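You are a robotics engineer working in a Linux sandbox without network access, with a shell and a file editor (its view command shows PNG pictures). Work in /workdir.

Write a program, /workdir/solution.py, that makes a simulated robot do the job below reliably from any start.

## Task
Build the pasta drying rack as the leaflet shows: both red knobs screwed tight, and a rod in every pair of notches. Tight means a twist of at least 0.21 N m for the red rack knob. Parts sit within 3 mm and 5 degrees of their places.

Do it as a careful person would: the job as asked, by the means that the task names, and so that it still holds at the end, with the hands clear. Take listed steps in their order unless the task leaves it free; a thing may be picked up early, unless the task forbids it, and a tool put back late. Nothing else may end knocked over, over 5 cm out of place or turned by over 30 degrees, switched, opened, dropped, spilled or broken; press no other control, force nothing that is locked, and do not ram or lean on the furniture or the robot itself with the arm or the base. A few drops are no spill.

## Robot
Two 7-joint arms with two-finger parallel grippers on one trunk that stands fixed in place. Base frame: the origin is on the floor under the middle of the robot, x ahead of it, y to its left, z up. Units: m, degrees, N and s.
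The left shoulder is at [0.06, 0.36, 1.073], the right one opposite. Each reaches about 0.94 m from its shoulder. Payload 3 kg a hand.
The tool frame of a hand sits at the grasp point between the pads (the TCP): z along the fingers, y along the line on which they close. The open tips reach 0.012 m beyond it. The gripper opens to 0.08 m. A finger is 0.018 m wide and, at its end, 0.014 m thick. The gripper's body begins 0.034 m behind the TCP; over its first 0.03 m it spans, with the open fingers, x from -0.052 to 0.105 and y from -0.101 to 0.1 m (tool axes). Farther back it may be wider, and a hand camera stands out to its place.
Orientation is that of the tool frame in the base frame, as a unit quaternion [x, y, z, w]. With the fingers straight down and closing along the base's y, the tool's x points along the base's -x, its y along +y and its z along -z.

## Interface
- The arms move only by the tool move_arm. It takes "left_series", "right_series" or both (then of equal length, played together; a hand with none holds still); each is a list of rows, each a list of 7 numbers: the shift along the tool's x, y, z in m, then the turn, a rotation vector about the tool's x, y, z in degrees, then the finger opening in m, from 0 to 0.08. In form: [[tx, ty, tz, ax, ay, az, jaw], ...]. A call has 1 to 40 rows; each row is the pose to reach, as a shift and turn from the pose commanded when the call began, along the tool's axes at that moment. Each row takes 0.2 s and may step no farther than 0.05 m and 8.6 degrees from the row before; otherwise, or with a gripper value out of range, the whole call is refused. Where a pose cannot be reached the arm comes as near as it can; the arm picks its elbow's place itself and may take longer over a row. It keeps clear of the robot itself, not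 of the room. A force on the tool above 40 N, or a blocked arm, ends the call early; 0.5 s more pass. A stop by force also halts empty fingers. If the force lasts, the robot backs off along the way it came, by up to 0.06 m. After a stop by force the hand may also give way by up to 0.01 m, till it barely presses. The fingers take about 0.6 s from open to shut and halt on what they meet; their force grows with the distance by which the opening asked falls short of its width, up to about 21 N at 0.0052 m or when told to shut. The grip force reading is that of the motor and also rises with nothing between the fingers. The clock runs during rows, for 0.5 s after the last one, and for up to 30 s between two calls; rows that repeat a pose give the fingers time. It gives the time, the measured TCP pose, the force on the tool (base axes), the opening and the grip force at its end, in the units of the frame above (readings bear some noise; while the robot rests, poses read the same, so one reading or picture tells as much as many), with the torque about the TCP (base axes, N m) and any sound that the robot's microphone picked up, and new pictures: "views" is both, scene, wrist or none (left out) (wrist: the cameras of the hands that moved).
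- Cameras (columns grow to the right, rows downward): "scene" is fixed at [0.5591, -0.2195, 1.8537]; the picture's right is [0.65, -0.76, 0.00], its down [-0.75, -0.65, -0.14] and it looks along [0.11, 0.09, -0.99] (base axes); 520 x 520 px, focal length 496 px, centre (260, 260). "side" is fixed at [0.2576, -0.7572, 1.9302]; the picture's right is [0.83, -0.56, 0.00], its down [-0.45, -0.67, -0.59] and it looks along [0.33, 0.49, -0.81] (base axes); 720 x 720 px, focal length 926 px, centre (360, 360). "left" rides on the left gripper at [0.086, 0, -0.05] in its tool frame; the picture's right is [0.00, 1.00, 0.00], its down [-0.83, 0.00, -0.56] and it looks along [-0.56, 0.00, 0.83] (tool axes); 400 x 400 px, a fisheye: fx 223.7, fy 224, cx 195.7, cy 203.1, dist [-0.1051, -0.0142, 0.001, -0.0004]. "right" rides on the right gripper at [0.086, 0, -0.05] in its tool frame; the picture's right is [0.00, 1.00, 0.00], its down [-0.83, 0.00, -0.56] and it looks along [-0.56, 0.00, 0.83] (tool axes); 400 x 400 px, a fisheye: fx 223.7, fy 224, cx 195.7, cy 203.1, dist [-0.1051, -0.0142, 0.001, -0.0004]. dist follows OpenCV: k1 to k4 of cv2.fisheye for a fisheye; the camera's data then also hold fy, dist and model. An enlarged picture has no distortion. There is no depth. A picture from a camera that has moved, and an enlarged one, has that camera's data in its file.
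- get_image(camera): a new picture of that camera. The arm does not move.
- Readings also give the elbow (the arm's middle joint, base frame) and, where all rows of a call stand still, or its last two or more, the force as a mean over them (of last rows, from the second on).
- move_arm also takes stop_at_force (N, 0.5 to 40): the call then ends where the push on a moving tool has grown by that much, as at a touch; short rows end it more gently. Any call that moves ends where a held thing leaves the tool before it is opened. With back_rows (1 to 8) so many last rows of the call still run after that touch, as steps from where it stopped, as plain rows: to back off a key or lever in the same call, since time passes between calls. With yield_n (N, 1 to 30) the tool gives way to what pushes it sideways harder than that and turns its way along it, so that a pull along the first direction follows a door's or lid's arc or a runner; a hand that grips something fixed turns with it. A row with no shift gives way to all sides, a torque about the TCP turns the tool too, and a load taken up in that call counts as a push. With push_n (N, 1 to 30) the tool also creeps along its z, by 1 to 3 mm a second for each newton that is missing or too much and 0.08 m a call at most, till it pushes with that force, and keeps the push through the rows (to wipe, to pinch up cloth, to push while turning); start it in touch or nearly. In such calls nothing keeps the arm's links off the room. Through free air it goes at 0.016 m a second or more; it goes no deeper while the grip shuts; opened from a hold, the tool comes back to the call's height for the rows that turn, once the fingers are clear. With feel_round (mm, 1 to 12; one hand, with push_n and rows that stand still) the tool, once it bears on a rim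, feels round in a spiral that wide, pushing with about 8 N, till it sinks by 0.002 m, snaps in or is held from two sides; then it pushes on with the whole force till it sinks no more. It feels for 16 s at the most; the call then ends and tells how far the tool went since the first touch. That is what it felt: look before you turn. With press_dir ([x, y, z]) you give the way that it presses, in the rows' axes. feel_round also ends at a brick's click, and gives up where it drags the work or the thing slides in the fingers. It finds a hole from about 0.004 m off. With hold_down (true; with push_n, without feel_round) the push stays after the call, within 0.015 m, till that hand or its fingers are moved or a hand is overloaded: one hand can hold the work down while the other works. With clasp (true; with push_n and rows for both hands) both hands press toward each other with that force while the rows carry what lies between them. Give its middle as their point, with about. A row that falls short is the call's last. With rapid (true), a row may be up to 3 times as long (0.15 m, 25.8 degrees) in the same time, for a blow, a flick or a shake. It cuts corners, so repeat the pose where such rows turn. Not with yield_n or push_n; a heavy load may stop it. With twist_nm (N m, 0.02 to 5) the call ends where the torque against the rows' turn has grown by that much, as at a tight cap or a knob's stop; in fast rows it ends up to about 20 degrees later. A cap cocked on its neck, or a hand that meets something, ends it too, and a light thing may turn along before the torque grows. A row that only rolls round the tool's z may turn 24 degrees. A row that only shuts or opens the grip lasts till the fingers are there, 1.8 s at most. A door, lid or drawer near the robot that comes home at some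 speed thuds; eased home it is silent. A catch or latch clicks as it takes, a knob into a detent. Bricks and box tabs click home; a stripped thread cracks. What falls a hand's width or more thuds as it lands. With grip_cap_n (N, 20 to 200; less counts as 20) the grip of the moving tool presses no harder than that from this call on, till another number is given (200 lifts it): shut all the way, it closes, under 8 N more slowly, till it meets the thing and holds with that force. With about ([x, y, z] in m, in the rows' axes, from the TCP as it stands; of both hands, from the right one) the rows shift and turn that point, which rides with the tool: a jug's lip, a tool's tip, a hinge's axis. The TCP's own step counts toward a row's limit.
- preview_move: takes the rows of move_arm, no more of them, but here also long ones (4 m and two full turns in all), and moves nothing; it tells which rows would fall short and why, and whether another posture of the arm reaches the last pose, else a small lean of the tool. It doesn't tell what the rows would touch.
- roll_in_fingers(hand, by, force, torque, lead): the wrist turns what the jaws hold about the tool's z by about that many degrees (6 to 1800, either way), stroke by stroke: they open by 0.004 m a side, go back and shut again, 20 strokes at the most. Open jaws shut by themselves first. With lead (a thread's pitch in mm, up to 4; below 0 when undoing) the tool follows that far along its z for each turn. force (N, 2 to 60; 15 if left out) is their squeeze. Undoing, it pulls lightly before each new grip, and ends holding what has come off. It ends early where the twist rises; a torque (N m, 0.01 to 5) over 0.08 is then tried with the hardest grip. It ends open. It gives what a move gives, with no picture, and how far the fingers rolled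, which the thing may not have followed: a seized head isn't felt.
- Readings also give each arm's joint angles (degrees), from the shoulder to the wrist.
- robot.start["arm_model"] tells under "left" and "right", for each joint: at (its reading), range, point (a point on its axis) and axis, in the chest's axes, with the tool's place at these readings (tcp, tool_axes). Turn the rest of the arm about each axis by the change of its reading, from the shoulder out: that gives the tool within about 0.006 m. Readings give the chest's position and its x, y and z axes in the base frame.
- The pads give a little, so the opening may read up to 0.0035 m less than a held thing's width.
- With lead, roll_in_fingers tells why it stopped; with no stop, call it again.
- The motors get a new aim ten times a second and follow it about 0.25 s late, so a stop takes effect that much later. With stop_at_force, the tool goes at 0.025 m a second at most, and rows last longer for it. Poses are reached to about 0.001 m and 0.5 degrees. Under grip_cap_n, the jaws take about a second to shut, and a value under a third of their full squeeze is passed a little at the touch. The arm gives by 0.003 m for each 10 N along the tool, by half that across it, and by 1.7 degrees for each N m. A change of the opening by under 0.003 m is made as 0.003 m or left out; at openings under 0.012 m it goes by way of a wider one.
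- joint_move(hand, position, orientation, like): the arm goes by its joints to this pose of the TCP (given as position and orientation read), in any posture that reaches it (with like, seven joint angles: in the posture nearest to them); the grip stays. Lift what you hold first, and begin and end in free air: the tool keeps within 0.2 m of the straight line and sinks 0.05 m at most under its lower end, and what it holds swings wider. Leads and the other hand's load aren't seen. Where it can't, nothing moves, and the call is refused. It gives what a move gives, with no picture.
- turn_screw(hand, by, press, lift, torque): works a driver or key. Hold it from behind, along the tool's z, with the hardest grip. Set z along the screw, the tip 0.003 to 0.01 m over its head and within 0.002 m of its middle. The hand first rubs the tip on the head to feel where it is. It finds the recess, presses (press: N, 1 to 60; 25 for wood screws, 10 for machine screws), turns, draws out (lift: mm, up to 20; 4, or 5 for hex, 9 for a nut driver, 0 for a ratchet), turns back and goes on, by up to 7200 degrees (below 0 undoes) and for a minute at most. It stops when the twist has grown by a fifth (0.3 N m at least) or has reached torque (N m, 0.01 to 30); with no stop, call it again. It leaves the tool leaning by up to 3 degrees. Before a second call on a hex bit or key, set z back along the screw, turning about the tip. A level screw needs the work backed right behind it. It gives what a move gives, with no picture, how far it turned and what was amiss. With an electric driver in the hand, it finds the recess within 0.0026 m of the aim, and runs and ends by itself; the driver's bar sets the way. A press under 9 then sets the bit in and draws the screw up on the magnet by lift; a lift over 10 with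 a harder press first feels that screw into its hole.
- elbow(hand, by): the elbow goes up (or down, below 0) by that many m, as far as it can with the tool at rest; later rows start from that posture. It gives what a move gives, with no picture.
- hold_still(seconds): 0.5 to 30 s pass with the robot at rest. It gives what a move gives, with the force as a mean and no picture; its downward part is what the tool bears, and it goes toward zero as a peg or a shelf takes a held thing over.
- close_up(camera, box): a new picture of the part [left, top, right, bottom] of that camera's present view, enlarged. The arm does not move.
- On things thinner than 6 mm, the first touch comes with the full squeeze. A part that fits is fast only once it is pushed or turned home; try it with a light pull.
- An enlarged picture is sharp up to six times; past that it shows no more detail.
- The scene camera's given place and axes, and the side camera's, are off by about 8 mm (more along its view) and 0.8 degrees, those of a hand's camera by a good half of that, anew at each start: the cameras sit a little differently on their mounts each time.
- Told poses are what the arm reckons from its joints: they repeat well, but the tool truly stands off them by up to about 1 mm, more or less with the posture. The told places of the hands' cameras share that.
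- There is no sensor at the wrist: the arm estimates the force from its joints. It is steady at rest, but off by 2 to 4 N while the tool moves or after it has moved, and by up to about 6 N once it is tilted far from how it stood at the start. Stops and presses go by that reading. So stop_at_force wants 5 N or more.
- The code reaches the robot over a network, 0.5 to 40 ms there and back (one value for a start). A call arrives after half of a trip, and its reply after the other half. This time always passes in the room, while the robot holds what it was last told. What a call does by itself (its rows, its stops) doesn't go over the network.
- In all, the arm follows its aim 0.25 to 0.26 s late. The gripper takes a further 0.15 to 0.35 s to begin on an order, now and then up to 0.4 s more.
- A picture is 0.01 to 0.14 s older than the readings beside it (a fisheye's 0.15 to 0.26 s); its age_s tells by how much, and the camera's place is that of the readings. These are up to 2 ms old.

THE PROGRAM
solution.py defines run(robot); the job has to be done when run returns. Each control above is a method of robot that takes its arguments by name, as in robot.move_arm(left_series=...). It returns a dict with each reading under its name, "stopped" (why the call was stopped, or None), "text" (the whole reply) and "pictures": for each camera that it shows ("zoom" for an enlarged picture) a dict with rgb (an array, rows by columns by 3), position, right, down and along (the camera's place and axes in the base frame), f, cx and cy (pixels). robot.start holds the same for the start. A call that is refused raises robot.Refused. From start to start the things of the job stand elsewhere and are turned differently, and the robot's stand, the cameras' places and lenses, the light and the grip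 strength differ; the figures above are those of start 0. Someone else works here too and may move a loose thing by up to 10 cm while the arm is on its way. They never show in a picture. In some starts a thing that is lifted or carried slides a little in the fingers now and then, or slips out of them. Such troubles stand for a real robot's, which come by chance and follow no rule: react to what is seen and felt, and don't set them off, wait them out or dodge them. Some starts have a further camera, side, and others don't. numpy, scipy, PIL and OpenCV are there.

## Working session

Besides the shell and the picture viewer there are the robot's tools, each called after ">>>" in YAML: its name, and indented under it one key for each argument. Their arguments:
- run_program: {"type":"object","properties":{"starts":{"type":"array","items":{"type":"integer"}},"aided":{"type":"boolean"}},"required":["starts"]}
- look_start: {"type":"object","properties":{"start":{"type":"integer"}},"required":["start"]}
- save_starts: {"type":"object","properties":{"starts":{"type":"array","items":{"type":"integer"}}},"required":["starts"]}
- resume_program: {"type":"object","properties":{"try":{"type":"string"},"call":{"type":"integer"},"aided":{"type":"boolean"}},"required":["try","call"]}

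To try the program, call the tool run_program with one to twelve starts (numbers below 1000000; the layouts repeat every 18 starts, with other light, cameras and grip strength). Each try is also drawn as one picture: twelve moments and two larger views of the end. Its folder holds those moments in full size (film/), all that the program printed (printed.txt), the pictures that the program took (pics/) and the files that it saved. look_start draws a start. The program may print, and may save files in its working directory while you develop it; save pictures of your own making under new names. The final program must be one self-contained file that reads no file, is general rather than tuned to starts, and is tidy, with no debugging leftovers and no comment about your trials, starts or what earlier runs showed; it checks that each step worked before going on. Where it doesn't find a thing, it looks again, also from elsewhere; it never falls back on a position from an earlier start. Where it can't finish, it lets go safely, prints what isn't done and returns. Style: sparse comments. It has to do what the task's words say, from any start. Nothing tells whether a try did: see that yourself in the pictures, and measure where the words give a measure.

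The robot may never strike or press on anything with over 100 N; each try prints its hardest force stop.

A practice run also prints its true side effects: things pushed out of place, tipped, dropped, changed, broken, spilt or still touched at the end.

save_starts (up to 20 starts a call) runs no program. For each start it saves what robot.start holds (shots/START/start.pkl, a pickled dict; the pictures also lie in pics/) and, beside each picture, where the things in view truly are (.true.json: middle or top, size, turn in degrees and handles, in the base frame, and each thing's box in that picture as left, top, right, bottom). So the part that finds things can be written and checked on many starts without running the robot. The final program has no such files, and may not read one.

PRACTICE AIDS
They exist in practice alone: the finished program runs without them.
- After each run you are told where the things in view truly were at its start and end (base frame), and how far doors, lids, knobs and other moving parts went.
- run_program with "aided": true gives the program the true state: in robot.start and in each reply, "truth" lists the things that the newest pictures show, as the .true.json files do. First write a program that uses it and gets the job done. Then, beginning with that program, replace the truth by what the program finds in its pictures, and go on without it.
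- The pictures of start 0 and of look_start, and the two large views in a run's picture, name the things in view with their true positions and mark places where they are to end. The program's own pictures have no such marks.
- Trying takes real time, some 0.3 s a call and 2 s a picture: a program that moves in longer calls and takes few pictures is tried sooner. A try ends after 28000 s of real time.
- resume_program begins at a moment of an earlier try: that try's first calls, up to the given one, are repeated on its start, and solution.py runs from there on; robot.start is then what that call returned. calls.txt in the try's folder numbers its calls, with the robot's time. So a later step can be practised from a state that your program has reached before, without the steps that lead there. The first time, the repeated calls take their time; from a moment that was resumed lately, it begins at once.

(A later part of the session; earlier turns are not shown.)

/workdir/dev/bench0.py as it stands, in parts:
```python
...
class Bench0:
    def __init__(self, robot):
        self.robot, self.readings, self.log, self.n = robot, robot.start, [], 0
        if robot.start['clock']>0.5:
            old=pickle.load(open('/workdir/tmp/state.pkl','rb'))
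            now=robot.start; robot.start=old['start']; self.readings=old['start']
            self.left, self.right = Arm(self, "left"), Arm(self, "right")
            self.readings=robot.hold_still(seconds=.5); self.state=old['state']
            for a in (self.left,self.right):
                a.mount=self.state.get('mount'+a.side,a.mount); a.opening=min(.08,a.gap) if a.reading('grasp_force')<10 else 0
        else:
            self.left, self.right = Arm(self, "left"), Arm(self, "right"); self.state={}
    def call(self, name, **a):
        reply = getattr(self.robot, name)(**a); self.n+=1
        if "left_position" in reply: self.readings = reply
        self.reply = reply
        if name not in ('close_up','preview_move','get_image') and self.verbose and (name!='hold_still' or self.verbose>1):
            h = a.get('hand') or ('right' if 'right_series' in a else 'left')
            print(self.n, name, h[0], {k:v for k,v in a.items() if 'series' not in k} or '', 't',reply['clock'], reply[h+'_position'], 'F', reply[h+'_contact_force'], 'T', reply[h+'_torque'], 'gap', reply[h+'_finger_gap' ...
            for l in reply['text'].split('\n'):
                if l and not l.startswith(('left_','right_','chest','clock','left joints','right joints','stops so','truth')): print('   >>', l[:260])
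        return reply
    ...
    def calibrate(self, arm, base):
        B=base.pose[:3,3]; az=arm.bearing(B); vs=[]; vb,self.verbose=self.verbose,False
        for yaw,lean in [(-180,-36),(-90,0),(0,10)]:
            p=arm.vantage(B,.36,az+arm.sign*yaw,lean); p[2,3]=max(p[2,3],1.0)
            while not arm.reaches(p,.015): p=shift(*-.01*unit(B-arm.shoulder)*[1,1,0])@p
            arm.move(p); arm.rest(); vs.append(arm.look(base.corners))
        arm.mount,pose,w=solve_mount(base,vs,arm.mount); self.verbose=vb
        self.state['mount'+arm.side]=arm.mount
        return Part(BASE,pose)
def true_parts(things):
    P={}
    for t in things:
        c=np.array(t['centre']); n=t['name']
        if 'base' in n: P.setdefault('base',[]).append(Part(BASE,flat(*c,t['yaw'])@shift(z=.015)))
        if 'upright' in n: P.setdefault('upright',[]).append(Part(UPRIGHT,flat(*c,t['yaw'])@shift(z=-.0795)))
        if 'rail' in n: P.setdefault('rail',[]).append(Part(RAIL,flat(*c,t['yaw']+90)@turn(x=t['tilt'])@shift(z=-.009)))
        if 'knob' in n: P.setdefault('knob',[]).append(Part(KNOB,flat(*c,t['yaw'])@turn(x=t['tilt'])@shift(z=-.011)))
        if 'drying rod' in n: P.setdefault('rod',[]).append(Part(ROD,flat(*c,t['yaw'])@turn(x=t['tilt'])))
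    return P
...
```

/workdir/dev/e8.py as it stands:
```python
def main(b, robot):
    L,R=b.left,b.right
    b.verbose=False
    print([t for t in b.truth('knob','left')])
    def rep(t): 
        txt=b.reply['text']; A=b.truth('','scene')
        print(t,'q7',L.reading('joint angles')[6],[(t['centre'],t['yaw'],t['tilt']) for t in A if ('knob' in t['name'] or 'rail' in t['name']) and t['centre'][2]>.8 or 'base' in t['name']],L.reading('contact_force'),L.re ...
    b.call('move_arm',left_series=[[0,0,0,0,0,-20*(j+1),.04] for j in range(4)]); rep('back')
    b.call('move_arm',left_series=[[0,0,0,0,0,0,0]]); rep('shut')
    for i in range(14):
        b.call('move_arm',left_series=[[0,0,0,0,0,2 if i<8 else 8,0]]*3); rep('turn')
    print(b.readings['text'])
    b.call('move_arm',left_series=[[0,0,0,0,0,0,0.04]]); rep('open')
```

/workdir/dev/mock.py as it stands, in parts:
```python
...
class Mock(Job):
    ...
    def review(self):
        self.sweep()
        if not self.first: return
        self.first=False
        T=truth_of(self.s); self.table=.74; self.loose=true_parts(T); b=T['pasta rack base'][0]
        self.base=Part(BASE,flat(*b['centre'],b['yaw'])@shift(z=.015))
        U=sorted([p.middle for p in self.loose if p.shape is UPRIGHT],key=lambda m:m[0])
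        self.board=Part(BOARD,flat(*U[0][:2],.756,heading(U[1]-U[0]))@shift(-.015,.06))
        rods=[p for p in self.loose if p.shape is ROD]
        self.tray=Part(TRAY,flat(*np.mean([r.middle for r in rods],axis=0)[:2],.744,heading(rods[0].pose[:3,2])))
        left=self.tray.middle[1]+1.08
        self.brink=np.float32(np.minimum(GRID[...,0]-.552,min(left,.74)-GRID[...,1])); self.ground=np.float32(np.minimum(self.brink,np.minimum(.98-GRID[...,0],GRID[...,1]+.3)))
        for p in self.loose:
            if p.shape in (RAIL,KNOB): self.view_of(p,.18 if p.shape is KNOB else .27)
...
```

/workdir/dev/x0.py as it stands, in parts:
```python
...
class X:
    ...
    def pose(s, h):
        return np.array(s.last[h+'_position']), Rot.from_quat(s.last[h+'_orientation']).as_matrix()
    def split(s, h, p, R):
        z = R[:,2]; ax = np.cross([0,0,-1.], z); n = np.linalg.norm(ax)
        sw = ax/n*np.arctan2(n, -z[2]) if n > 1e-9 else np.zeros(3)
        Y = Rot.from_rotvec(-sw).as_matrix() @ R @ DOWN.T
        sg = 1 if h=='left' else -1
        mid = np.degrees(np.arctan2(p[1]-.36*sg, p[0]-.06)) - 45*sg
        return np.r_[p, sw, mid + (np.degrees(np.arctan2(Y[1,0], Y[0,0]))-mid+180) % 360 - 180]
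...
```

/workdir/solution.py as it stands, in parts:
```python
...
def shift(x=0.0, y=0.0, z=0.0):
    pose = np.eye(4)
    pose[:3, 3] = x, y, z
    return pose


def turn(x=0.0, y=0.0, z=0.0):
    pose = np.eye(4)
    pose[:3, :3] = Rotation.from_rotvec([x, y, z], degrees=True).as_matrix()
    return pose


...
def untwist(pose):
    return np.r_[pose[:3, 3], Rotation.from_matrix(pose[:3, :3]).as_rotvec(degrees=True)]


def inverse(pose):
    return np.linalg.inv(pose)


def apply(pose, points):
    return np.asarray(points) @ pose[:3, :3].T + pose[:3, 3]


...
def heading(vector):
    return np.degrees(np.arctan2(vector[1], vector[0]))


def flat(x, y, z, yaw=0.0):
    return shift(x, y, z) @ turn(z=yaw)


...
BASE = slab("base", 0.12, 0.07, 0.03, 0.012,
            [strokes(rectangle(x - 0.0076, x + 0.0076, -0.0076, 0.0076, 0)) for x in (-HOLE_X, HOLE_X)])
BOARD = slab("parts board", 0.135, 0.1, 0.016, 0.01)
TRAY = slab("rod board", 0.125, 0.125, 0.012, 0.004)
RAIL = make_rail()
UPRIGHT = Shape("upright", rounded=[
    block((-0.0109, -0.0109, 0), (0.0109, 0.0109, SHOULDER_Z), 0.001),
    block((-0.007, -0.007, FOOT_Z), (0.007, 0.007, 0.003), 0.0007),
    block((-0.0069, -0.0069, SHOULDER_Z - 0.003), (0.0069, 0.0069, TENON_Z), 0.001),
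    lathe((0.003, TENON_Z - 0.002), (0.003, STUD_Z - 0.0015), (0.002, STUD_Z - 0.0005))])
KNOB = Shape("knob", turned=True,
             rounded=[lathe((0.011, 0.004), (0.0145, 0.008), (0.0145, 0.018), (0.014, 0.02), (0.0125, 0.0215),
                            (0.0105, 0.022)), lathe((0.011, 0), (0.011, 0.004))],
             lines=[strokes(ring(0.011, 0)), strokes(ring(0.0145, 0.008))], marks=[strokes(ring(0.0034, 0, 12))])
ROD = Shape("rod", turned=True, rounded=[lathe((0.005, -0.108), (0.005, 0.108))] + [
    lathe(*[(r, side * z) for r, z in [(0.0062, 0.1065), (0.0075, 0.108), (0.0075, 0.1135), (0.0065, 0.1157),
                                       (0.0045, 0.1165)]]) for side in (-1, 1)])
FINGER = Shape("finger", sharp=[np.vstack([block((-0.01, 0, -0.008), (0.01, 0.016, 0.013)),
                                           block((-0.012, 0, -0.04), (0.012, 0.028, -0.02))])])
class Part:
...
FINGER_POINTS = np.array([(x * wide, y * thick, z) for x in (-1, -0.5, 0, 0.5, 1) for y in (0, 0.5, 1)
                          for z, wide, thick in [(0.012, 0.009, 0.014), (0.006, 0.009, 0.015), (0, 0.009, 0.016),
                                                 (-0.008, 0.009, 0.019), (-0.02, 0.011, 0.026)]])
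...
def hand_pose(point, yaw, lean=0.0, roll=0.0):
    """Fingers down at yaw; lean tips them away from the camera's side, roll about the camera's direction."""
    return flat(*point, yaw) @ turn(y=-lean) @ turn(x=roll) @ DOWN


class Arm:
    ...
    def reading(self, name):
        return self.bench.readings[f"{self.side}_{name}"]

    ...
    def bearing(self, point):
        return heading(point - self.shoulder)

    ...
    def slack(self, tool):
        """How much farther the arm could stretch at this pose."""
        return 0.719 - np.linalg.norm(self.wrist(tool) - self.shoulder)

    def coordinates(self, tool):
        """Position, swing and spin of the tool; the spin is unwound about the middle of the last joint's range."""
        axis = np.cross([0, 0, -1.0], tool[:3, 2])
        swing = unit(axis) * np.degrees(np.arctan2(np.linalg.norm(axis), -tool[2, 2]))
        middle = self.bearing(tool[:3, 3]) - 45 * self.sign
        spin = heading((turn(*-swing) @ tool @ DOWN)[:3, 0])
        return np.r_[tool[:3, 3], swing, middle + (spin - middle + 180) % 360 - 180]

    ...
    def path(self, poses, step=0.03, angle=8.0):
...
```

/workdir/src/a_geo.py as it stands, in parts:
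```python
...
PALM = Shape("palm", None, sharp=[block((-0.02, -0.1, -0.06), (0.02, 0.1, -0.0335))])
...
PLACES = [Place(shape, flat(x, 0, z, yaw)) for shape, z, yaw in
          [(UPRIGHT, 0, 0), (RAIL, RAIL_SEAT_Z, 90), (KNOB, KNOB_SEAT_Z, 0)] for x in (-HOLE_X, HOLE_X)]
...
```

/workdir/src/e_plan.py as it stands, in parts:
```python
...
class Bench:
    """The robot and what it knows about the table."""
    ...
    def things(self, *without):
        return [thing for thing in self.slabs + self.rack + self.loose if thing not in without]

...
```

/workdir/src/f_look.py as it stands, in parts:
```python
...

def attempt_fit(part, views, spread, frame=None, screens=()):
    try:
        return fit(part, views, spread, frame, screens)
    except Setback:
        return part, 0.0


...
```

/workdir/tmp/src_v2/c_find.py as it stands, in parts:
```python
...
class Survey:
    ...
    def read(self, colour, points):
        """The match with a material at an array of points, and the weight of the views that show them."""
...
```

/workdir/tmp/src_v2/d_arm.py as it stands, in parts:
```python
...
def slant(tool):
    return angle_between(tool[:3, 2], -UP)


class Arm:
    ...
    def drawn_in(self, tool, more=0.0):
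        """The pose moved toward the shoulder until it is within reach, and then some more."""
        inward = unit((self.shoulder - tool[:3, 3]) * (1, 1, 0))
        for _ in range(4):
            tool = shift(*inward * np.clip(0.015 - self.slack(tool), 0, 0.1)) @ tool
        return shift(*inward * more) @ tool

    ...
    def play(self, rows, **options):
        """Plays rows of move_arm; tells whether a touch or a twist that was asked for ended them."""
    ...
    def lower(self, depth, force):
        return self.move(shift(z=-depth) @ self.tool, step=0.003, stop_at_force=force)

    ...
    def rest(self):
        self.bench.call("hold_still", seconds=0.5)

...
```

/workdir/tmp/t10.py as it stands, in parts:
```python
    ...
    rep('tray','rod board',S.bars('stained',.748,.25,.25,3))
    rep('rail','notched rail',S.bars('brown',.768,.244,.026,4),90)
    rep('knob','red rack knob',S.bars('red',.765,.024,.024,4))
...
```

```bash
cd /workdir; mkdir -p dev/old; mv dev/e*.py dev/x0.py dev/bench0.py dev/old/; cat > dev/tail.py <<'E'


# ================================================================ DEV TAIL
import pickle, os, time, sys, traceback, io, inspect
np.set_printoptions(suppress=True, linewidth=200, precision=4)
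MM = np.array([1e3, 1e3, 1e3, 1, 1, 1])
SHAPES = {s.name: s for s in (BASE, BOARD, TRAY, RAIL, UPRIGHT, KNOB, ROD, FINGER, PALM)}
class D:
    n = 0; views = []; log = None; job = None; truth = None; t0 = time.time()
def note(*a):
    print(*a, file=D.log, flush=True)
def caller():
    out = []
    f = sys._getframe(2)
    while f:
        n = f.f_code.co_name
        if not n.startswith(('<', 'dev_')) and n not in ('play', 'move', 'attempt_fit', 'advance', 'build', 'run', 'mount'): out.append(n)
        if n in ('run',): break
        f = f.f_back
    return '<'.join(out[:4])
_call = Bench.call
def dev_call(self, name, **a):
    reply = _call(self, name, **a); D.n += 1; D.reply = reply
    if name != 'close_up' and name != 'get_image':
        h = a.get('hand') or ('right' if 'right_series' in a else 'left' if 'left_series' in a else D.hand); D.hand = h
        arm = self.left if h == 'left' else self.right
        c = arm.coordinates(arm.tool)
        note(D.n, 't%.0f' % reply['clock'], name[:4], h[0].upper(), len(a.get(h + '_series', '')), caller(), {k: v for k, v in a.items() if 'series' not in k and k != 'seconds'} or '',
             c[:3], 'yaw%.1f sl%.0f' % (c[6], slant(arm.tool)), 'F', reply[h + '_contact_force'], 'T', reply[h + '_torque'], 'gap', reply[h + '_finger_gap'], reply[h + '_grasp_force'])
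        for l in reply['text'].split('\n'):
            if l and not l.startswith(('left_', 'right_', 'chest', 'clock', 'left joints', 'right joints', 'stops so', 'truth')): note('   >>', l[:300])
        if reply['stopped']: note('   STOPPED:', reply['stopped'][:200])
    return reply
D.hand = 'left'
Bench.call = dev_call
_look = Arm.look
def dev_look(self, *a, **k):
    v = _look(self, *a, **k); v.number = len(D.views)
    v.entry = dict(tag='%d/%d %s' % (v.number, D.n, caller()), pic=dict(rgb=v.rgb, f=v.f, cx=v.centre[0] + .5, cy=v.centre[1] + .5), tool=v.tool, mount=self.mount, side=self.side,
                   screens=[s.pose for s in v.screens[:2]], parts=[], truth=D.reply.get('truth'), view=v)
    D.views.append(v.entry); note(D.n, 'LOOK', v.number, caller(), 'f%d' % v.f)
    return v
Arm.look = dev_look
def true_parts(things):
    P = []
    for t in things or []:
        c = np.array(t['centre']); n = t['name']
        if 'rack base' in n: P.append((BASE, c, t))
        if 'upright' in n: P.append((UPRIGHT, c + [0, 0, .00075], t))
        if 'notched rail' in n: P.append((RAIL, c, t))
        if 'knob' in n: P.append((KNOB, c, t))
        if 'drying rod' in n: P.append((ROD, c, t))
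        if 'parts board' in n: P.append((BOARD, c, t))
    return P
def versus(part, views):
    T = [(np.linalg.norm(c - part.middle), c, t) for s, c, t in true_parts(views[-1].entry['truth']) if s is part.shape]
    if not T: return ''
    d, c, t = min(T, key=lambda x: x[0])
    return 'err %s true yaw %s tilt %s' % (((part.middle - c) * 1e3).round(1), t['yaw'], t['tilt'])
_fit = fit
def dev_fit(part, views, spread, frame=None, screens=()):
    seen, backed = _fit(part, views, spread, frame, screens)
    who = caller()
    if not who.startswith('solve_mount'):
        F = shift(*part.middle) if frame is None else frame
        note('   FIT', part.shape.name, [v.number for v in views][-3:], who.split('<')[0], '%.2f' % backed, 'mid', seen.middle, 'yaw%.1f tilt%.1f' % (heading(seen.pose[:3, 2 if part.shape is ROD else 0]), seen.tilt),
             'moved', (untwist(inverse(F) @ seen.pose @ inverse(part.pose) @ F) * MM).round(1), versus(seen, views))
        for v in views: v.entry.setdefault('fits', []).append((part.shape.name, part.pose, seen.pose, backed))
    return seen, backed
fit = dev_fit
class Pick(pickle.Pickler):
    def persistent_id(self, o):
        if isinstance(o, Shape): return ('shape', o.name)
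        if isinstance(o, Place): return ('place', PLACES.index(o))
        if o is D.robot: return ('robot', 0)
        if isinstance(o, Part): return None
        if isinstance(o, Job): return ('job', 0)
class Unpick(pickle.Unpickler):
    def persistent_load(self, p): return SHAPES[p[1]] if p[0] == 'shape' else PLACES[p[1]] if p[0] == 'place' else D.robot if p[0] == 'robot' else D.job
def plain(o):
    if isinstance(o, Part): return ('Part', o.shape.name, o.pose)
    if isinstance(o, Shape): return ('Shape', o.name)
    if isinstance(o, Place): return ('Place', PLACES.index(o))
    if isinstance(o, Arm): return ('Arm', o.side)
    if isinstance(o, (list, set, tuple)): return (type(o).__name__, [plain(x) for x in o])
    if isinstance(o, dict): return ('dict', [(plain(k), plain(v)) for k, v in o.items()])
    if isinstance(o, np.ndarray) and o.size > 1000: return ('raw', np.float16(o))
    return ('raw', o)
def unplain(p):
    k = p[0]
    if k == 'Part': return Part(SHAPES[p[1]], p[2])
    if k == 'Shape': return SHAPES[p[1]]
    if k == 'Place': return PLACES[p[1]]
    if k == 'Arm': return getattr(D.job, p[1])
    if k == 'dict': return {unplain(a): unplain(b) for a, b in p[1]}
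    if k == 'raw': return np.float32(p[1]) if isinstance(p[1], np.ndarray) and p[1].dtype == np.float16 else p[1]
    return dict(list=list, set=set, tuple=tuple)[k](unplain(x) for x in p[1])
def snapshot(job):
    st = {k: plain(v) for k, v in job.__dict__.items() if k not in ('robot', 'readings', 'arms', 'left', 'right')}
    arms = {a.side: {k: plain(v) for k, v in a.__dict__.items() if k not in ('bench', 'lens')} | {'lens': ('raw', {k: v for k, v in a.lens.items() if k != 'rgb'})} for a in job.arms}
    os.makedirs('states', exist_ok=True); pickle.dump((D.n, st, arms), open('states/%d.pkl' % D.n, 'wb'))
def restore(robot, path):
    job = D.job = Job.__new__(Job); job.robot, job.readings = robot, robot.start
    job.arms = job.left, job.right = Arm.__new__(Arm), Arm.__new__(Arm)
    D.n, st, arms = pickle.load(open(path, 'rb'))
    for a, side in zip(job.arms, ('left', 'right')):
        a.bench = job; a.__dict__.update({k: unplain(v) for k, v in arms[side].items()})
    job.__dict__.update({k: unplain(v) for k, v in st.items()})
    job.call('hold_still', seconds=0.5)
    return job
def dev_wrap(name):
    inner = getattr(Job, name)
    def dev_step(self, *a, **k):
        if name in ('advance', 'review'): snapshot(self)
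        note('==', name, 'call', D.n, 'real %d' % (time.time() - D.t0), [x.shape.name + str(x.middle) if isinstance(x, Part) else 'place%d' % PLACES.index(x) for x in a if isinstance(x, (Part, Place))])
        try: r = inner(self, *a, **k)
        except Setback as e: note('== SETBACK in', name, e); raise
        if name == 'review':
            note('   table %.4f' % self.table)
            for t in self.things(): note('   THING', t.shape.name, t.middle, 'yaw%.1f tilt%.1f' % (heading(t.pose[:3, 2 if t.shape is ROD else 0]), t.tilt))
        return r
    setattr(Job, name, dev_step)
for _name in 'advance review mount set_aside tip move_base square tighten let_go inspect_rack screw'.split():
    if hasattr(Job, _name): dev_wrap(_name)
class Halt(BaseException): pass
_print = print
def print(*a, **k):
    if 'file' not in k:
        _print('[%d]' % D.n, *a); _print('PRINT', *a, file=D.log, flush=True)
        if str(a[0]).startswith('setback'):
            D.setbacks = getattr(D, 'setbacks', 0) + 1
            if D.setbacks > MAX_SETBACKS: raise Halt
    else: _print(*a, **k)
MAX_SETBACKS, RESUME, main = 99, None, None
_run = run
def run(robot):
    global Job
    D.log, D.robot = open('log.txt', 'w'), robot
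    try:
        job = D.job = restore(robot, RESUME) if RESUME else Job(robot)
        if main: main(job)
        else:
            if RESUME:
                review = job.review
                def once(): job.review = review
                if job.calibrated and not os.environ.get('X') and SKIP_REVIEW: job.review = once
            cls = Job; Job = lambda robot: job
            try: _run(robot)
            finally: Job = cls
    except Halt: _print('halted')
    except Exception: traceback.print_exc(limit=-4, file=sys.stdout)
    finally:
        for e in D.views:
            v = e.pop('view'); e['mount'] = inverse(v.tool) @ v.camera
        pickle.dump(D.views, open('log.pkl', 'wb'))
        _print('calls', D.n, 'views', len(D.views), 'real %d' % (time.time() - D.t0))
SKIP_REVIEW = True
E
cat > dev/mk.sh <<'E'
#!/bin/sh
# mk.sh [python settings] [experiment file] ; mk.sh final
cd /workdir; cat src/[a-z]_*.py > solution.py
if [ "$1" != final ]; then cat dev/tail.py >> solution.py; echo "$1" >> solution.py; [ -n "$2" ] && cat dev/$2.py >> solution.py; fi
python3 -m py_compile solution.py
E
cat > dev/drag.py <<'E'
def main(job):
    def truth():
        t=[t for t in job.call('get_image',camera='scene')['truth'] if 'rack base' in t['name']]
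        return t and t[0]
    t=[t for t in job.robot.start['truth'] if 'rack base' in t['name']][0]
    B=flat(*t['centre'],t['yaw'])@shift(z=.015); arm=job.left
    job.right.move(shift(z=.03)@job.right.tool, job.right.home)
    az=arm.bearing(B[:3,3])
    for press,lean,move in [(20,-25,(-.04,0,-15)),(12,-25,(0,.02,15)),(25,0,(-.03,-.02,-20))]:
        hand=hand_pose((0,0,0),az,-lean)
        hand=hand if arm.slack(B@hand)>arm.slack(B@hand_pose((0,0,0),az,lean)) or 1 else hand
        opts=[hand_pose((0,0,0),az,s*lean) for s in (1,-1)]
        hand=max(opts,key=lambda h:arm.slack(shift(*B[:3,3])@h))
        tips=apply(hand,FINGER_POINTS); low=tips[tips[:,2].argmin()]
        tool=shift(*B[:3,3])@shift(z=-low[2])@hand
        arm.opening=.08
        arm.move(shift(z=max(0,1.05-arm.tool[2,3])if press==20 else 0)@arm.tool,arm.drawn_in(shift(z=.25 if press==20 else .03)@tool),shift(z=.01)@tool)
        print('touch',arm.lower(.016,6),(arm.tool[2,3]-tool[2,3])*1e3,'slack',arm.slack(tool))
        B2=shift(move[0],move[1])@B@turn(z=move[2])
        T0=arm.tool
        rows=arm.path([T0,B2@inverse(B)@T0],.006,2)
        arm.play([np.zeros(6)]*4+[untwist(inverse(T0)@r) for r in rows],push_n=press,press_dir=list(map(float,-T0[2,:3])))
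        print('F',arm.reading('contact_force'),arm.reading('torque'),'tool moved',untwist(arm.tool@inverse(B2@inverse(B)@T0))[3:],(arm.tool-B2@inverse(B)@T0)[:3,3]*1e3)
        arm.move(shift(z=.03)@arm.tool)
        arm.move(shift(-.2,.15,.25)@arm.tool)
        t=truth(); print('want',B2[:2,3],heading(B2[:3,0]),'got',t['centre'],t['yaw'])
        arm.move(shift(.2,-.15,-.25)@arm.tool)
        B=flat(*t['centre'],t['yaw'])@shift(z=.015)
E
sh dev/mk.sh "" drag
```

```text
(no output)
```

>>> run_program:
  starts: [3]
  aided: true

```text
start 3: the program ran to its end; ended at 23 s after 10 calls; force stops 1, the hardest at 40 N; side effects: none; picture: runs/021_start3/film.png
truly, at the start (base frame, m): pasta rack base middle [0.801, 0.142, 0.755], turned -42.0 degrees; pasta rack upright middle [0.81, 0.384, 0.843], turned -102.0 degrees; notched rail middle [0.739, 0.546, 0.765], turned 90.0 degrees; pasta rack upright middle [0.742, 0.398, 0.843], turned -102.0 degrees; notched rail middle [0.697, 0.48, 0.765], turned -102.0 degrees; drying rod middle [0.666, -0.168, 0.76], turned 172.0 degrees; drying rod middle [0.694, -0.172, 0.76], turned -8.0 degrees; drying rod middle [0.725, -0.176, 0.76], turned 172.0 degrees; drying rod middle [0.755, -0.181, 0.76], turned 172.0 degrees; drying rod middle [0.784, -0.185, 0.76], turned 172.0 degrees; drying rod middle [0.814, -0.189, 0.76], turned 172.0 degrees; drying rod middle [0.843, -0.194, 0.76], turned -8.0 degrees; drying rod middle [0.873, -0.198, 0.76], turned 172.0 degrees; red rack knob middle [0.695, 0.33, 0.751], turned -32.0 degrees; red rack knob middle [0.698, 0.432, 0.767], turned 65.0 degrees; rod board middle [0.769, -0.183, 0.752], turned -98.0 degrees
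truly, at the end (base frame, m): pasta rack base middle [0.797, 0.143, 0.755], turned -42.0 degrees; pasta rack upright middle [0.81, 0.384, 0.843], turned -102.0 degrees; notched rail middle [0.739, 0.546, 0.765], turned 90.0 degrees; pasta rack upright middle [0.742, 0.398, 0.843], turned -102.0 degrees; notched rail middle [0.697, 0.48, 0.765], turned -102.0 degrees; drying rod middle [0.666, -0.168, 0.76], turned 172.0 degrees; drying rod middle [0.694, -0.172, 0.76], turned -8.0 degrees; drying rod middle [0.725, -0.176, 0.76], turned 172.0 degrees; drying rod middle [0.755, -0.181, 0.76], turned 172.0 degrees; drying rod middle [0.784, -0.185, 0.76], turned 172.0 degrees; drying rod middle [0.814, -0.189, 0.76], turned 172.0 degrees; drying rod middle [0.843, -0.194, 0.76], turned -8.0 degrees; drying rod middle [0.873, -0.198, 0.76], turned 172.0 degrees; red rack knob middle [0.695, 0.33, 0.751], turned -32.0 degrees; red rack knob middle [0.698, 0.432, 0.767], turned 65.0 degrees; pasta rack parts board middle [0.74, 0.46, 0.752], turned -102.0 degrees
[3] touch True 0.3207421998938642 slack 0.09876461527543379
[4] F [7.5, -2.5, 18.9] [0.15, -0.05, 0.11] tool moved [-0.8217 -1.0575  0.5848] [ 5.1204 -0.7447  0.1   ]
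[7] want [0.761 0.142] -57.00000000000001 got [0.797, 0.143, 0.755] -42.0
Traceback (most recent call last):
  File "solution.py", line 2037, in main
    print('touch',arm.lower(.016,6),(arm.tool[2,3]-tool[2,3])*1e3,'slack',arm.slack(tool))
                  ~~~~~~~~~^^^^^^^^
  File "solution.py", line 795, in lower
    return self.move(shift(z=-depth) @ self.tool, step=0.003, stop_at_force=force)
           ~~~~~~~~~^^^^^^^^^^^^^^^^^^^^^^^^^^^^^^^^^^^^^^^^^^^^^^^^^^^^^^^^^^^^^^
  File "solution.py", line 779, in move
    if self.play([untwist(back @ row) for row in rows[first:first + 40]], **options):
       ~~~~~~~~~^^^^^^^^^^^^^^^^^^^^^^^^^^^^^^^^^^^^^^^^^^^^^^^^^^^^^^^^^^^^^^^^^^^^
  File "solution.py", line 772, in play
    raise Setback(f"{self.side} hand: {reply['stopped'] or 'out of reach'}")
<run_path>.Setback: left hand: stopped in row 6 (left hand): the force on the tool passed its limit at 40 N (the readings are from after the stop); the commanded pose is now the measured one
calls 10 views 0 real 18
```

```bash
cd /workdir; cut -c1-260 runs/021_start3/log.txt
```

```text
1 t3 move R 11 main  [ 0.4904 -0.4502  1.0835] yaw0.0 sl0 F [0.3, 0.8, 1.1] T [-0.05, 0.22, 0.12] gap 0.08 0.0
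2 t8 move L 21 main  [0.8016 0.1416 0.7957] yaw-16.5 sl25 F [-0.8, 0.1, -0.9] T [0.0, -0.15, 0.06] gap 0.08 0.1
3 t9 move L 6 lower<main {'stop_at_force': 6} [0.8016 0.142  0.785 ] yaw-16.5 sl25 F [-1.1, 0.2, -0.5] T [0.03, -0.28, 0.04] gap 0.08 0.1
   >> stopped in row 6 (left hand): the force on the tool changed by as much as was asked; the commanded pose now lies on the row's line, as far along as the tool got
   STOPPED: stopped in row 6 (left hand): the force on the tool changed by as much as was asked; the commanded pose now lies on the row's line, as far along as the tool got
PRINT touch True 0.3207421998938642 slack 0.09876461527543379
4 t13 move L 15 main {'push_n': 20, 'press_dir': [0.42383043582186286, -0.002240266591724417, 0.905738782915167]} [0.7667 0.1411 0.7851] yaw-30.9 sl26 F [7.5, -2.5, 18.9] T [0.15, -0.05, 0.11] gap 0.08 0.1
PRINT F [7.5, -2.5, 18.9] [0.15, -0.05, 0.11] tool moved [-0.8217 -1.0575  0.5848] [ 5.1204 -0.7447  0.1   ]
5 t14 move L 2 main  [0.7615 0.1418 0.799 ] yaw-31.3 sl25 F [-0.9, 0.6, 0.7] T [-0.09, -0.33, 0.09] gap 0.08 0.2
6 t17 move L 12 main  [0.562  0.2916 1.051 ] yaw-31.3 sl25 F [-0.2, -0.2, -1.8] T [0.23, -0.26, -0.05] gap 0.08 0.0
PRINT want [0.761 0.142] -57.00000000000001 got [0.797, 0.143, 0.755] -42.0
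8 t20 move L 12 main  [0.7614 0.1417 0.7999] yaw-31.3 sl25 F [-1.7, -1.6, -0.9] T [0.1, -0.24, 0.1] gap 0.08 0.1
9 t21 move L 5 main  [0.7972 0.1429 0.7946] yaw-16.6 sl25 F [-0.1, 0.6, -0.9] T [-0.14, -0.15, 0.06] gap 0.08 0.1
10 t23 move L 6 lower<main {'stop_at_force': 6} [0.7982 0.1427 0.7851] yaw-16.6 sl25 F [-0.7, -0.4, -0.4] T [-0.01, -0.24, 0.0] gap 0.08 0.0
   >> stopped in row 6 (left hand): the force on the tool passed its limit at 40 N (the readings are from after the stop); the commanded pose is now the measured one
   STOPPED: stopped in row 6 (left hand): the force on the tool passed its limit at 40 N (the readings are from after the stop); the commanded pose is now the measured one
```

View /workdir/runs/021_start3/film.png

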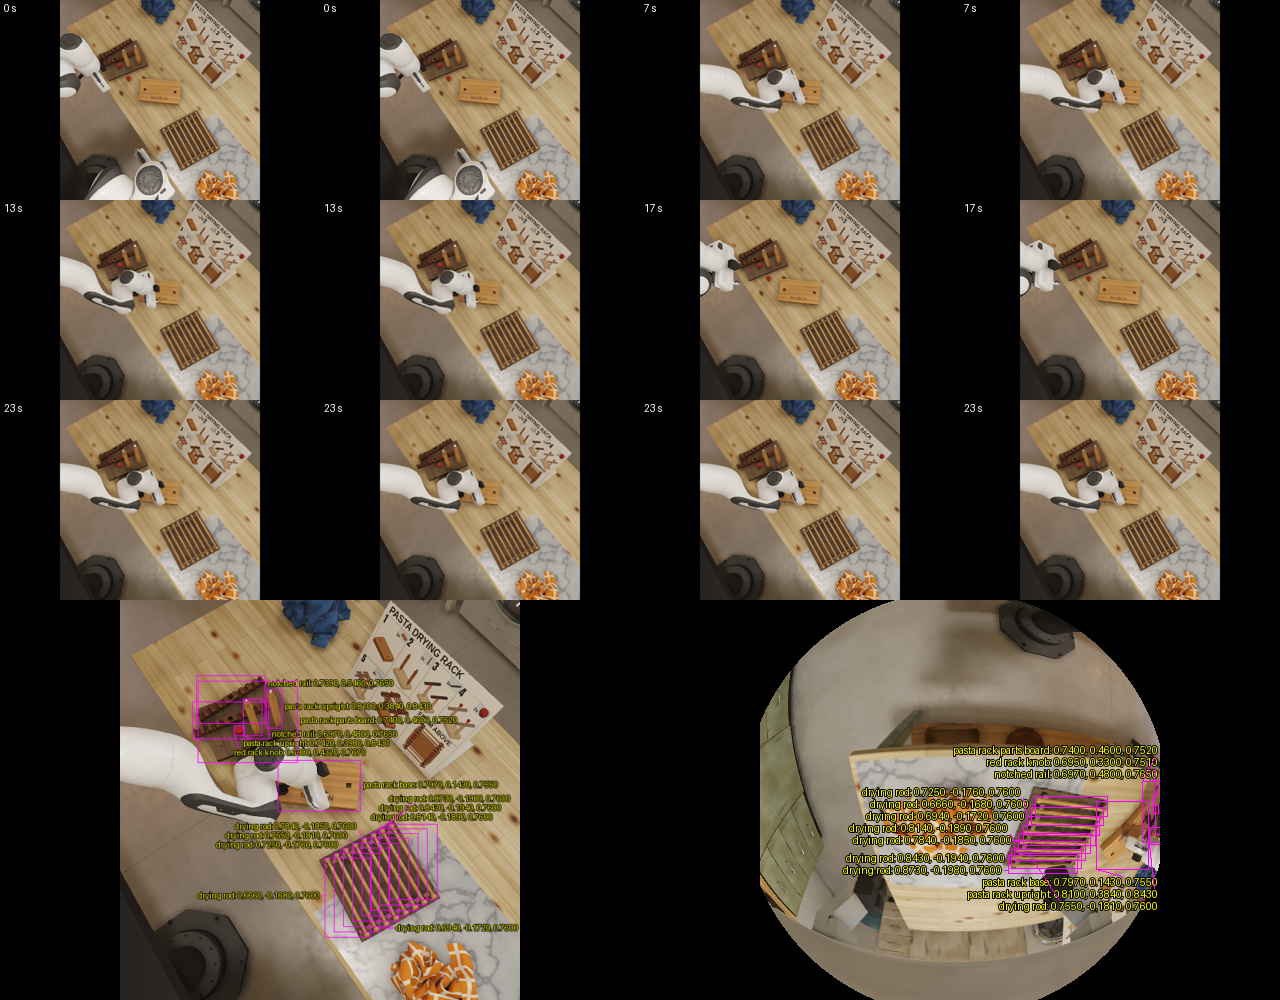

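```bash
cd /workdir; sed -i 's/\[(20,-25,(-.04,0,-15)),(12,-25,(0,.02,15)),(25,0,(-.03,-.02,-20))\]/[(20,0,(-.04,0,-15)),(26,0,(0,.02,15)),(25,8,(-.03,-.02,-20))]/; s/arm.lower(.016,6)/arm.move(shift(z=-.006)@tool,step=.0015,stop_at_force=6)/' dev/drag.py; sh dev/mk.sh "" drag
```

```text
(no output)
```

>>> run_program:
  starts: [3]
  aided: true

```text
start 3: the program ran to its end; ended at 11 s after 4 calls; force stops 1, the hardest at 40 N; side effects: dryer base is still touched; picture: runs/022_start3/film.png
truly, at the start (base frame, m): pasta rack base middle [0.801, 0.142, 0.755], turned -42.0 degrees; pasta rack upright middle [0.81, 0.384, 0.843], turned -102.0 degrees; notched rail middle [0.739, 0.546, 0.765], turned 90.0 degrees; pasta rack upright middle [0.742, 0.398, 0.843], turned -102.0 degrees; notched rail middle [0.697, 0.48, 0.765], turned -102.0 degrees; drying rod middle [0.666, -0.168, 0.76], turned 172.0 degrees; drying rod middle [0.694, -0.172, 0.76], turned -8.0 degrees; drying rod middle [0.725, -0.176, 0.76], turned 172.0 degrees; drying rod middle [0.755, -0.181, 0.76], turned 172.0 degrees; drying rod middle [0.784, -0.185, 0.76], turned 172.0 degrees; drying rod middle [0.814, -0.189, 0.76], turned 172.0 degrees; drying rod middle [0.843, -0.194, 0.76], turned -8.0 degrees; drying rod middle [0.873, -0.198, 0.76], turned 172.0 degrees; red rack knob middle [0.695, 0.33, 0.751], turned -32.0 degrees; red rack knob middle [0.698, 0.432, 0.767], turned 65.0 degrees; rod board middle [0.769, -0.183, 0.752], turned -98.0 degrees
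truly, at the end (base frame, m): pasta rack base middle [0.801, 0.142, 0.755], turned -42.0 degrees; pasta rack upright middle [0.81, 0.384, 0.843], turned -102.0 degrees; notched rail middle [0.739, 0.546, 0.765], turned 90.0 degrees; pasta rack upright middle [0.742, 0.398, 0.843], turned -102.0 degrees; notched rail middle [0.697, 0.48, 0.765], turned -102.0 degrees; drying rod middle [0.666, -0.168, 0.76], turned 172.0 degrees; drying rod middle [0.694, -0.172, 0.76], turned -8.0 degrees; drying rod middle [0.725, -0.176, 0.76], turned 172.0 degrees; drying rod middle [0.755, -0.181, 0.76], turned 172.0 degrees; drying rod middle [0.784, -0.185, 0.76], turned 172.0 degrees; drying rod middle [0.814, -0.189, 0.76], turned 172.0 degrees; drying rod middle [0.843, -0.194, 0.76], turned -8.0 degrees; drying rod middle [0.873, -0.198, 0.76], turned 172.0 degrees; red rack knob middle [0.695, 0.33, 0.751], turned -32.0 degrees; red rack knob middle [0.698, 0.432, 0.767], turned 65.0 degrees; pasta rack parts board middle [0.74, 0.46, 0.752], turned -102.0 degrees
[3] touch True 0.29999999999996696 slack 0.029917312604518687
Traceback (most recent call last):
  File "solution.py", line 2002, in run
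    if main: main(job)
             ~~~~^^^^^
  File "solution.py", line 2041, in main
    arm.play([np.zeros(6)]*4+[untwist(inverse(T0)@r) for r in rows],push_n=press,press_dir=list(map(float,-T0[2,:3])))
    ~~~~~~~~^^^^^^^^^^^^^^^^^^^^^^^^^^^^^^^^^^^^^^^^^^^^^^^^^^^^^^^^^^^^^^^^^^^^^^^^^^^^^^^^^^^^^^^^^^^^^^^^^^^^^^^^^^
  File "solution.py", line 772, in play
    raise Setback(f"{self.side} hand: {reply['stopped'] or 'out of reach'}")
<run_path>.Setback: left hand: stopped in row 3 (left hand): the force on the tool passed its limit at 40 N (the readings are from after the stop); the commanded pose is now the measured one
calls 4 views 0 real 9
```

```bash
cd /workdir; python - <<'E'
p='dev/drag.py'; s=open(p).read()
a=s.index("        arm.play([np.zeros(6)]*4"); b=s.index("        print('F'")
s=s[:a]+"        d=press*.0003\n        arm.play([untwist(inverse(T0)@shift(z=-d*k/5)@T0) for k in range(1,6)]+[untwist(inverse(T0)@shift(z=-d)@r) for r in rows+rows[-1:]*2])\n"+s[b:]
open(p,'w').write(s)
E
sh dev/mk.sh "" drag
```

```text
(no output)
```

>>> run_program:
  starts: [3]
  aided: true

```text
start 3: the program ran to its end; ended at 12 s after 4 calls; force stops 1, the hardest at 40 N; side effects: dryer base is still touched; picture: runs/023_start3/film.png
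truly, at the start (base frame, m): pasta rack base middle [0.801, 0.142, 0.755], turned -42.0 degrees; pasta rack upright middle [0.81, 0.384, 0.843], turned -102.0 degrees; notched rail middle [0.739, 0.546, 0.765], turned 90.0 degrees; pasta rack upright middle [0.742, 0.398, 0.843], turned -102.0 degrees; notched rail middle [0.697, 0.48, 0.765], turned -102.0 degrees; drying rod middle [0.666, -0.168, 0.76], turned 172.0 degrees; drying rod middle [0.694, -0.172, 0.76], turned -8.0 degrees; drying rod middle [0.725, -0.176, 0.76], turned 172.0 degrees; drying rod middle [0.755, -0.181, 0.76], turned 172.0 degrees; drying rod middle [0.784, -0.185, 0.76], turned 172.0 degrees; drying rod middle [0.814, -0.189, 0.76], turned 172.0 degrees; drying rod middle [0.843, -0.194, 0.76], turned -8.0 degrees; drying rod middle [0.873, -0.198, 0.76], turned 172.0 degrees; red rack knob middle [0.695, 0.33, 0.751], turned -32.0 degrees; red rack knob middle [0.698, 0.432, 0.767], turned 65.0 degrees; rod board middle [0.769, -0.183, 0.752], turned -98.0 degrees
truly, at the end (base frame, m): pasta rack base middle [0.801, 0.142, 0.755], turned -42.0 degrees; pasta rack upright middle [0.81, 0.384, 0.843], turned -102.0 degrees; notched rail middle [0.739, 0.546, 0.765], turned 90.0 degrees; pasta rack upright middle [0.742, 0.398, 0.843], turned -102.0 degrees; notched rail middle [0.697, 0.48, 0.765], turned -102.0 degrees; drying rod middle [0.666, -0.168, 0.76], turned 172.0 degrees; drying rod middle [0.694, -0.172, 0.76], turned -8.0 degrees; drying rod middle [0.725, -0.176, 0.76], turned 172.0 degrees; drying rod middle [0.755, -0.181, 0.76], turned 172.0 degrees; drying rod middle [0.784, -0.185, 0.76], turned 172.0 degrees; drying rod middle [0.814, -0.189, 0.76],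 turned 172.0 degrees; drying rod middle [0.843, -0.194, 0.76], turned -8.0 degrees; drying rod middle [0.873, -0.198, 0.76], turned 172.0 degrees; red rack knob middle [0.695, 0.33, 0.751], turned -32.0 degrees; red rack knob middle [0.698, 0.432, 0.767], turned 65.0 degrees; pasta rack parts board middle [0.74, 0.46, 0.752], turned -102.0 degrees
[3] touch True 0.29999999999996696 slack 0.029917312604518687
Traceback (most recent call last):
  File "solution.py", line 2002, in run
    if main: main(job)
             ~~~~^^^^^
  File "solution.py", line 2042, in main
    arm.play([untwist(inverse(T0)@shift(z=-d*k/5)@T0) for k in range(1,6)]+[untwist(inverse(T0)@shift(z=-d)@r) for r in rows+rows[-1:]*2])
    ~~~~~~~~^^^^^^^^^^^^^^^^^^^^^^^^^^^^^^^^^^^^^^^^^^^^^^^^^^^^^^^^^^^^^^^^^^^^^^^^^^^^^^^^^^^^^^^^^^^^^^^^^^^^^^^^^^^^^^^^^^^^^^^^^^^^^^
  File "solution.py", line 772, in play
    raise Setback(f"{self.side} hand: {reply['stopped'] or 'out of reach'}")
<run_path>.Setback: left hand: stopped in row 7 (left hand): the force on the tool passed its limit at 40 N (the readings are from after the stop); the commanded pose is now the measured one
calls 4 views 0 real 9
```

```bash
cd /workdir; cut -c1-200 runs/023_start3/log.txt | tail -8; python - <<'E'
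p='dev/drag.py'; s=open(p).read()
a=s.index("        d=press*.0003"); b=s.index("        print('F'")
s=s[:a]+'''        for k in range(12):
            arm.play([untwist(inverse(T0)@shift(z=-.0007)@T0)]); arm.rest(); print(k,arm.tool[2,3],arm.reading('contact_force'))
            if arm.reading('contact_force')[2]>press-3: break
        arm.play([untwist(inverse(T0)@r) for r in rows+rows[-1:]*2])
'''+s[b:]
open(p,'w').write(s)
E
sh dev/mk.sh "" drag
```

```text
2 t8 move L 20 main  [0.8017 0.1418 0.7923] yaw-16.1 sl0 F [-0.5, 0.5, -1.0] T [-0.09, -0.08, 0.16] gap 0.08 0.1
3 t10 move L 11 main {'stop_at_force': 6} [0.8014 0.1418 0.7823] yaw-16.6 sl0 F [-1.1, 0.2, -0.5] T [-0.07, -0.32, 0.18] gap 0.08 0.0
   >> stopped in row 10 (left hand): the force on the tool changed by as much as was asked; the commanded pose now lies on the row's line, as far along as the tool got
   STOPPED: stopped in row 10 (left hand): the force on the tool changed by as much as was asked; the commanded pose now lies on the row's line, as far along as the tool got
PRINT touch True 0.29999999999996696 slack 0.029917312604518687
4 t12 move L 15 main  [0.8014 0.1412 0.7823] yaw-16.8 sl0 F [-1.2, 0.1, -0.8] T [-0.01, -0.29, 0.07] gap 0.08 0.0
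   >> stopped in row 7 (left hand): the force on the tool passed its limit at 40 N (the readings are from after the stop); the commanded pose is now the measured one
   STOPPED: stopped in row 7 (left hand): the force on the tool passed its limit at 40 N (the readings are from after the stop); the commanded pose is now the measured one
```

>>> run_program:
  starts: [3]
  aided: true

```text
start 3: the program ran to its end; ended at 32 s after 28 calls; force stops 2, the hardest at 40 N; side effects: none; picture: runs/024_start3/film.png
truly, at the start (base frame, m): pasta rack base middle [0.801, 0.142, 0.755], turned -42.0 degrees; pasta rack upright middle [0.81, 0.384, 0.843], turned -102.0 degrees; notched rail middle [0.739, 0.546, 0.765], turned 90.0 degrees; pasta rack upright middle [0.742, 0.398, 0.843], turned -102.0 degrees; notched rail middle [0.697, 0.48, 0.765], turned -102.0 degrees; drying rod middle [0.666, -0.168, 0.76], turned 172.0 degrees; drying rod middle [0.694, -0.172, 0.76], turned -8.0 degrees; drying rod middle [0.725, -0.176, 0.76], turned 172.0 degrees; drying rod middle [0.755, -0.181, 0.76], turned 172.0 degrees; drying rod middle [0.784, -0.185, 0.76], turned 172.0 degrees; drying rod middle [0.814, -0.189, 0.76], turned 172.0 degrees; drying rod middle [0.843, -0.194, 0.76], turned -8.0 degrees; drying rod middle [0.873, -0.198, 0.76], turned 172.0 degrees; red rack knob middle [0.695, 0.33, 0.751], turned -32.0 degrees; red rack knob middle [0.698, 0.432, 0.767], turned 65.0 degrees; rod board middle [0.769, -0.183, 0.752], turned -98.0 degrees
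truly, at the end (base frame, m): pasta rack base middle [0.801, 0.142, 0.755], turned -42.0 degrees; pasta rack upright middle [0.81, 0.384, 0.843], turned -102.0 degrees; notched rail middle [0.739, 0.546, 0.765], turned 90.0 degrees; pasta rack upright middle [0.742, 0.398, 0.843], turned -102.0 degrees; notched rail middle [0.697, 0.48, 0.765], turned -102.0 degrees; drying rod middle [0.666, -0.168, 0.76], turned 172.0 degrees; drying rod middle [0.694, -0.172, 0.76], turned -8.0 degrees; drying rod middle [0.725, -0.176, 0.76], turned 172.0 degrees; drying rod middle [0.755, -0.181, 0.76], turned 172.0 degrees; drying rod middle [0.784, -0.185, 0.76], turned 172.0 degrees; drying rod middle [0.814, -0.189, 0.76], turned 172.0 degrees; drying rod middle [0.843, -0.194, 0.76], turned -8.0 degrees; drying rod middle [0.873, -0.198, 0.76], turned 172.0 degrees; red rack knob middle [0.695, 0.33, 0.751], turned -32.0 degrees; red rack knob middle [0.698, 0.432, 0.767], turned 65.0 degrees; pasta rack parts board middle [0.74, 0.46, 0.752], turned -102.0 degrees
[3] touch True 0.29999999999996696 slack 0.029917312604518687
[5] 0 0.7824 [-1.3, -0.3, 1.8]
[7] 1 0.7824 [-0.1, -0.1, -0.9]
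[9] 2 0.7823 [-0.2, 0.2, 3.0]
[11] 3 0.7823 [-0.3, 0.2, 2.9]
[13] 4 0.7823 [-1.6, 0.8, 4.9]
[15] 5 0.7823 [-1.5, 1.1, 6.8]
[17] 6 0.7823 [-1.4, 1.1, 6.9]
[19] 7 0.7823 [-0.2, 0.2, 7.8]
[21] 8 0.7823 [-1.2, 0.5, 9.5]
[23] 9 0.7823 [-1.2, 0.6, 9.5]
[25] 10 0.7823 [-2.3, 0.9, 11.3]
[27] 11 0.7823 [-3.3, 1.2, 13.1]
Traceback (most recent call last):
  File "solution.py", line 2002, in run
    if main: main(job)
             ~~~~^^^^^
  File "solution.py", line 2044, in main
    arm.play([untwist(inverse(T0)@r) for r in rows+rows[-1:]*2])
    ~~~~~~~~^^^^^^^^^^^^^^^^^^^^^^^^^^^^^^^^^^^^^^^^^^^^^^^^^^^^
  File "solution.py", line 772, in play
    raise Setback(f"{self.side} hand: {reply['stopped'] or 'out of reach'}")
<run_path>.Setback: left hand: stopped in row 2 (left hand): the force on the tool passed its limit at 40 N (the readings are from after the stop); the commanded pose is now the measured one
calls 28 views 0 real 33
```

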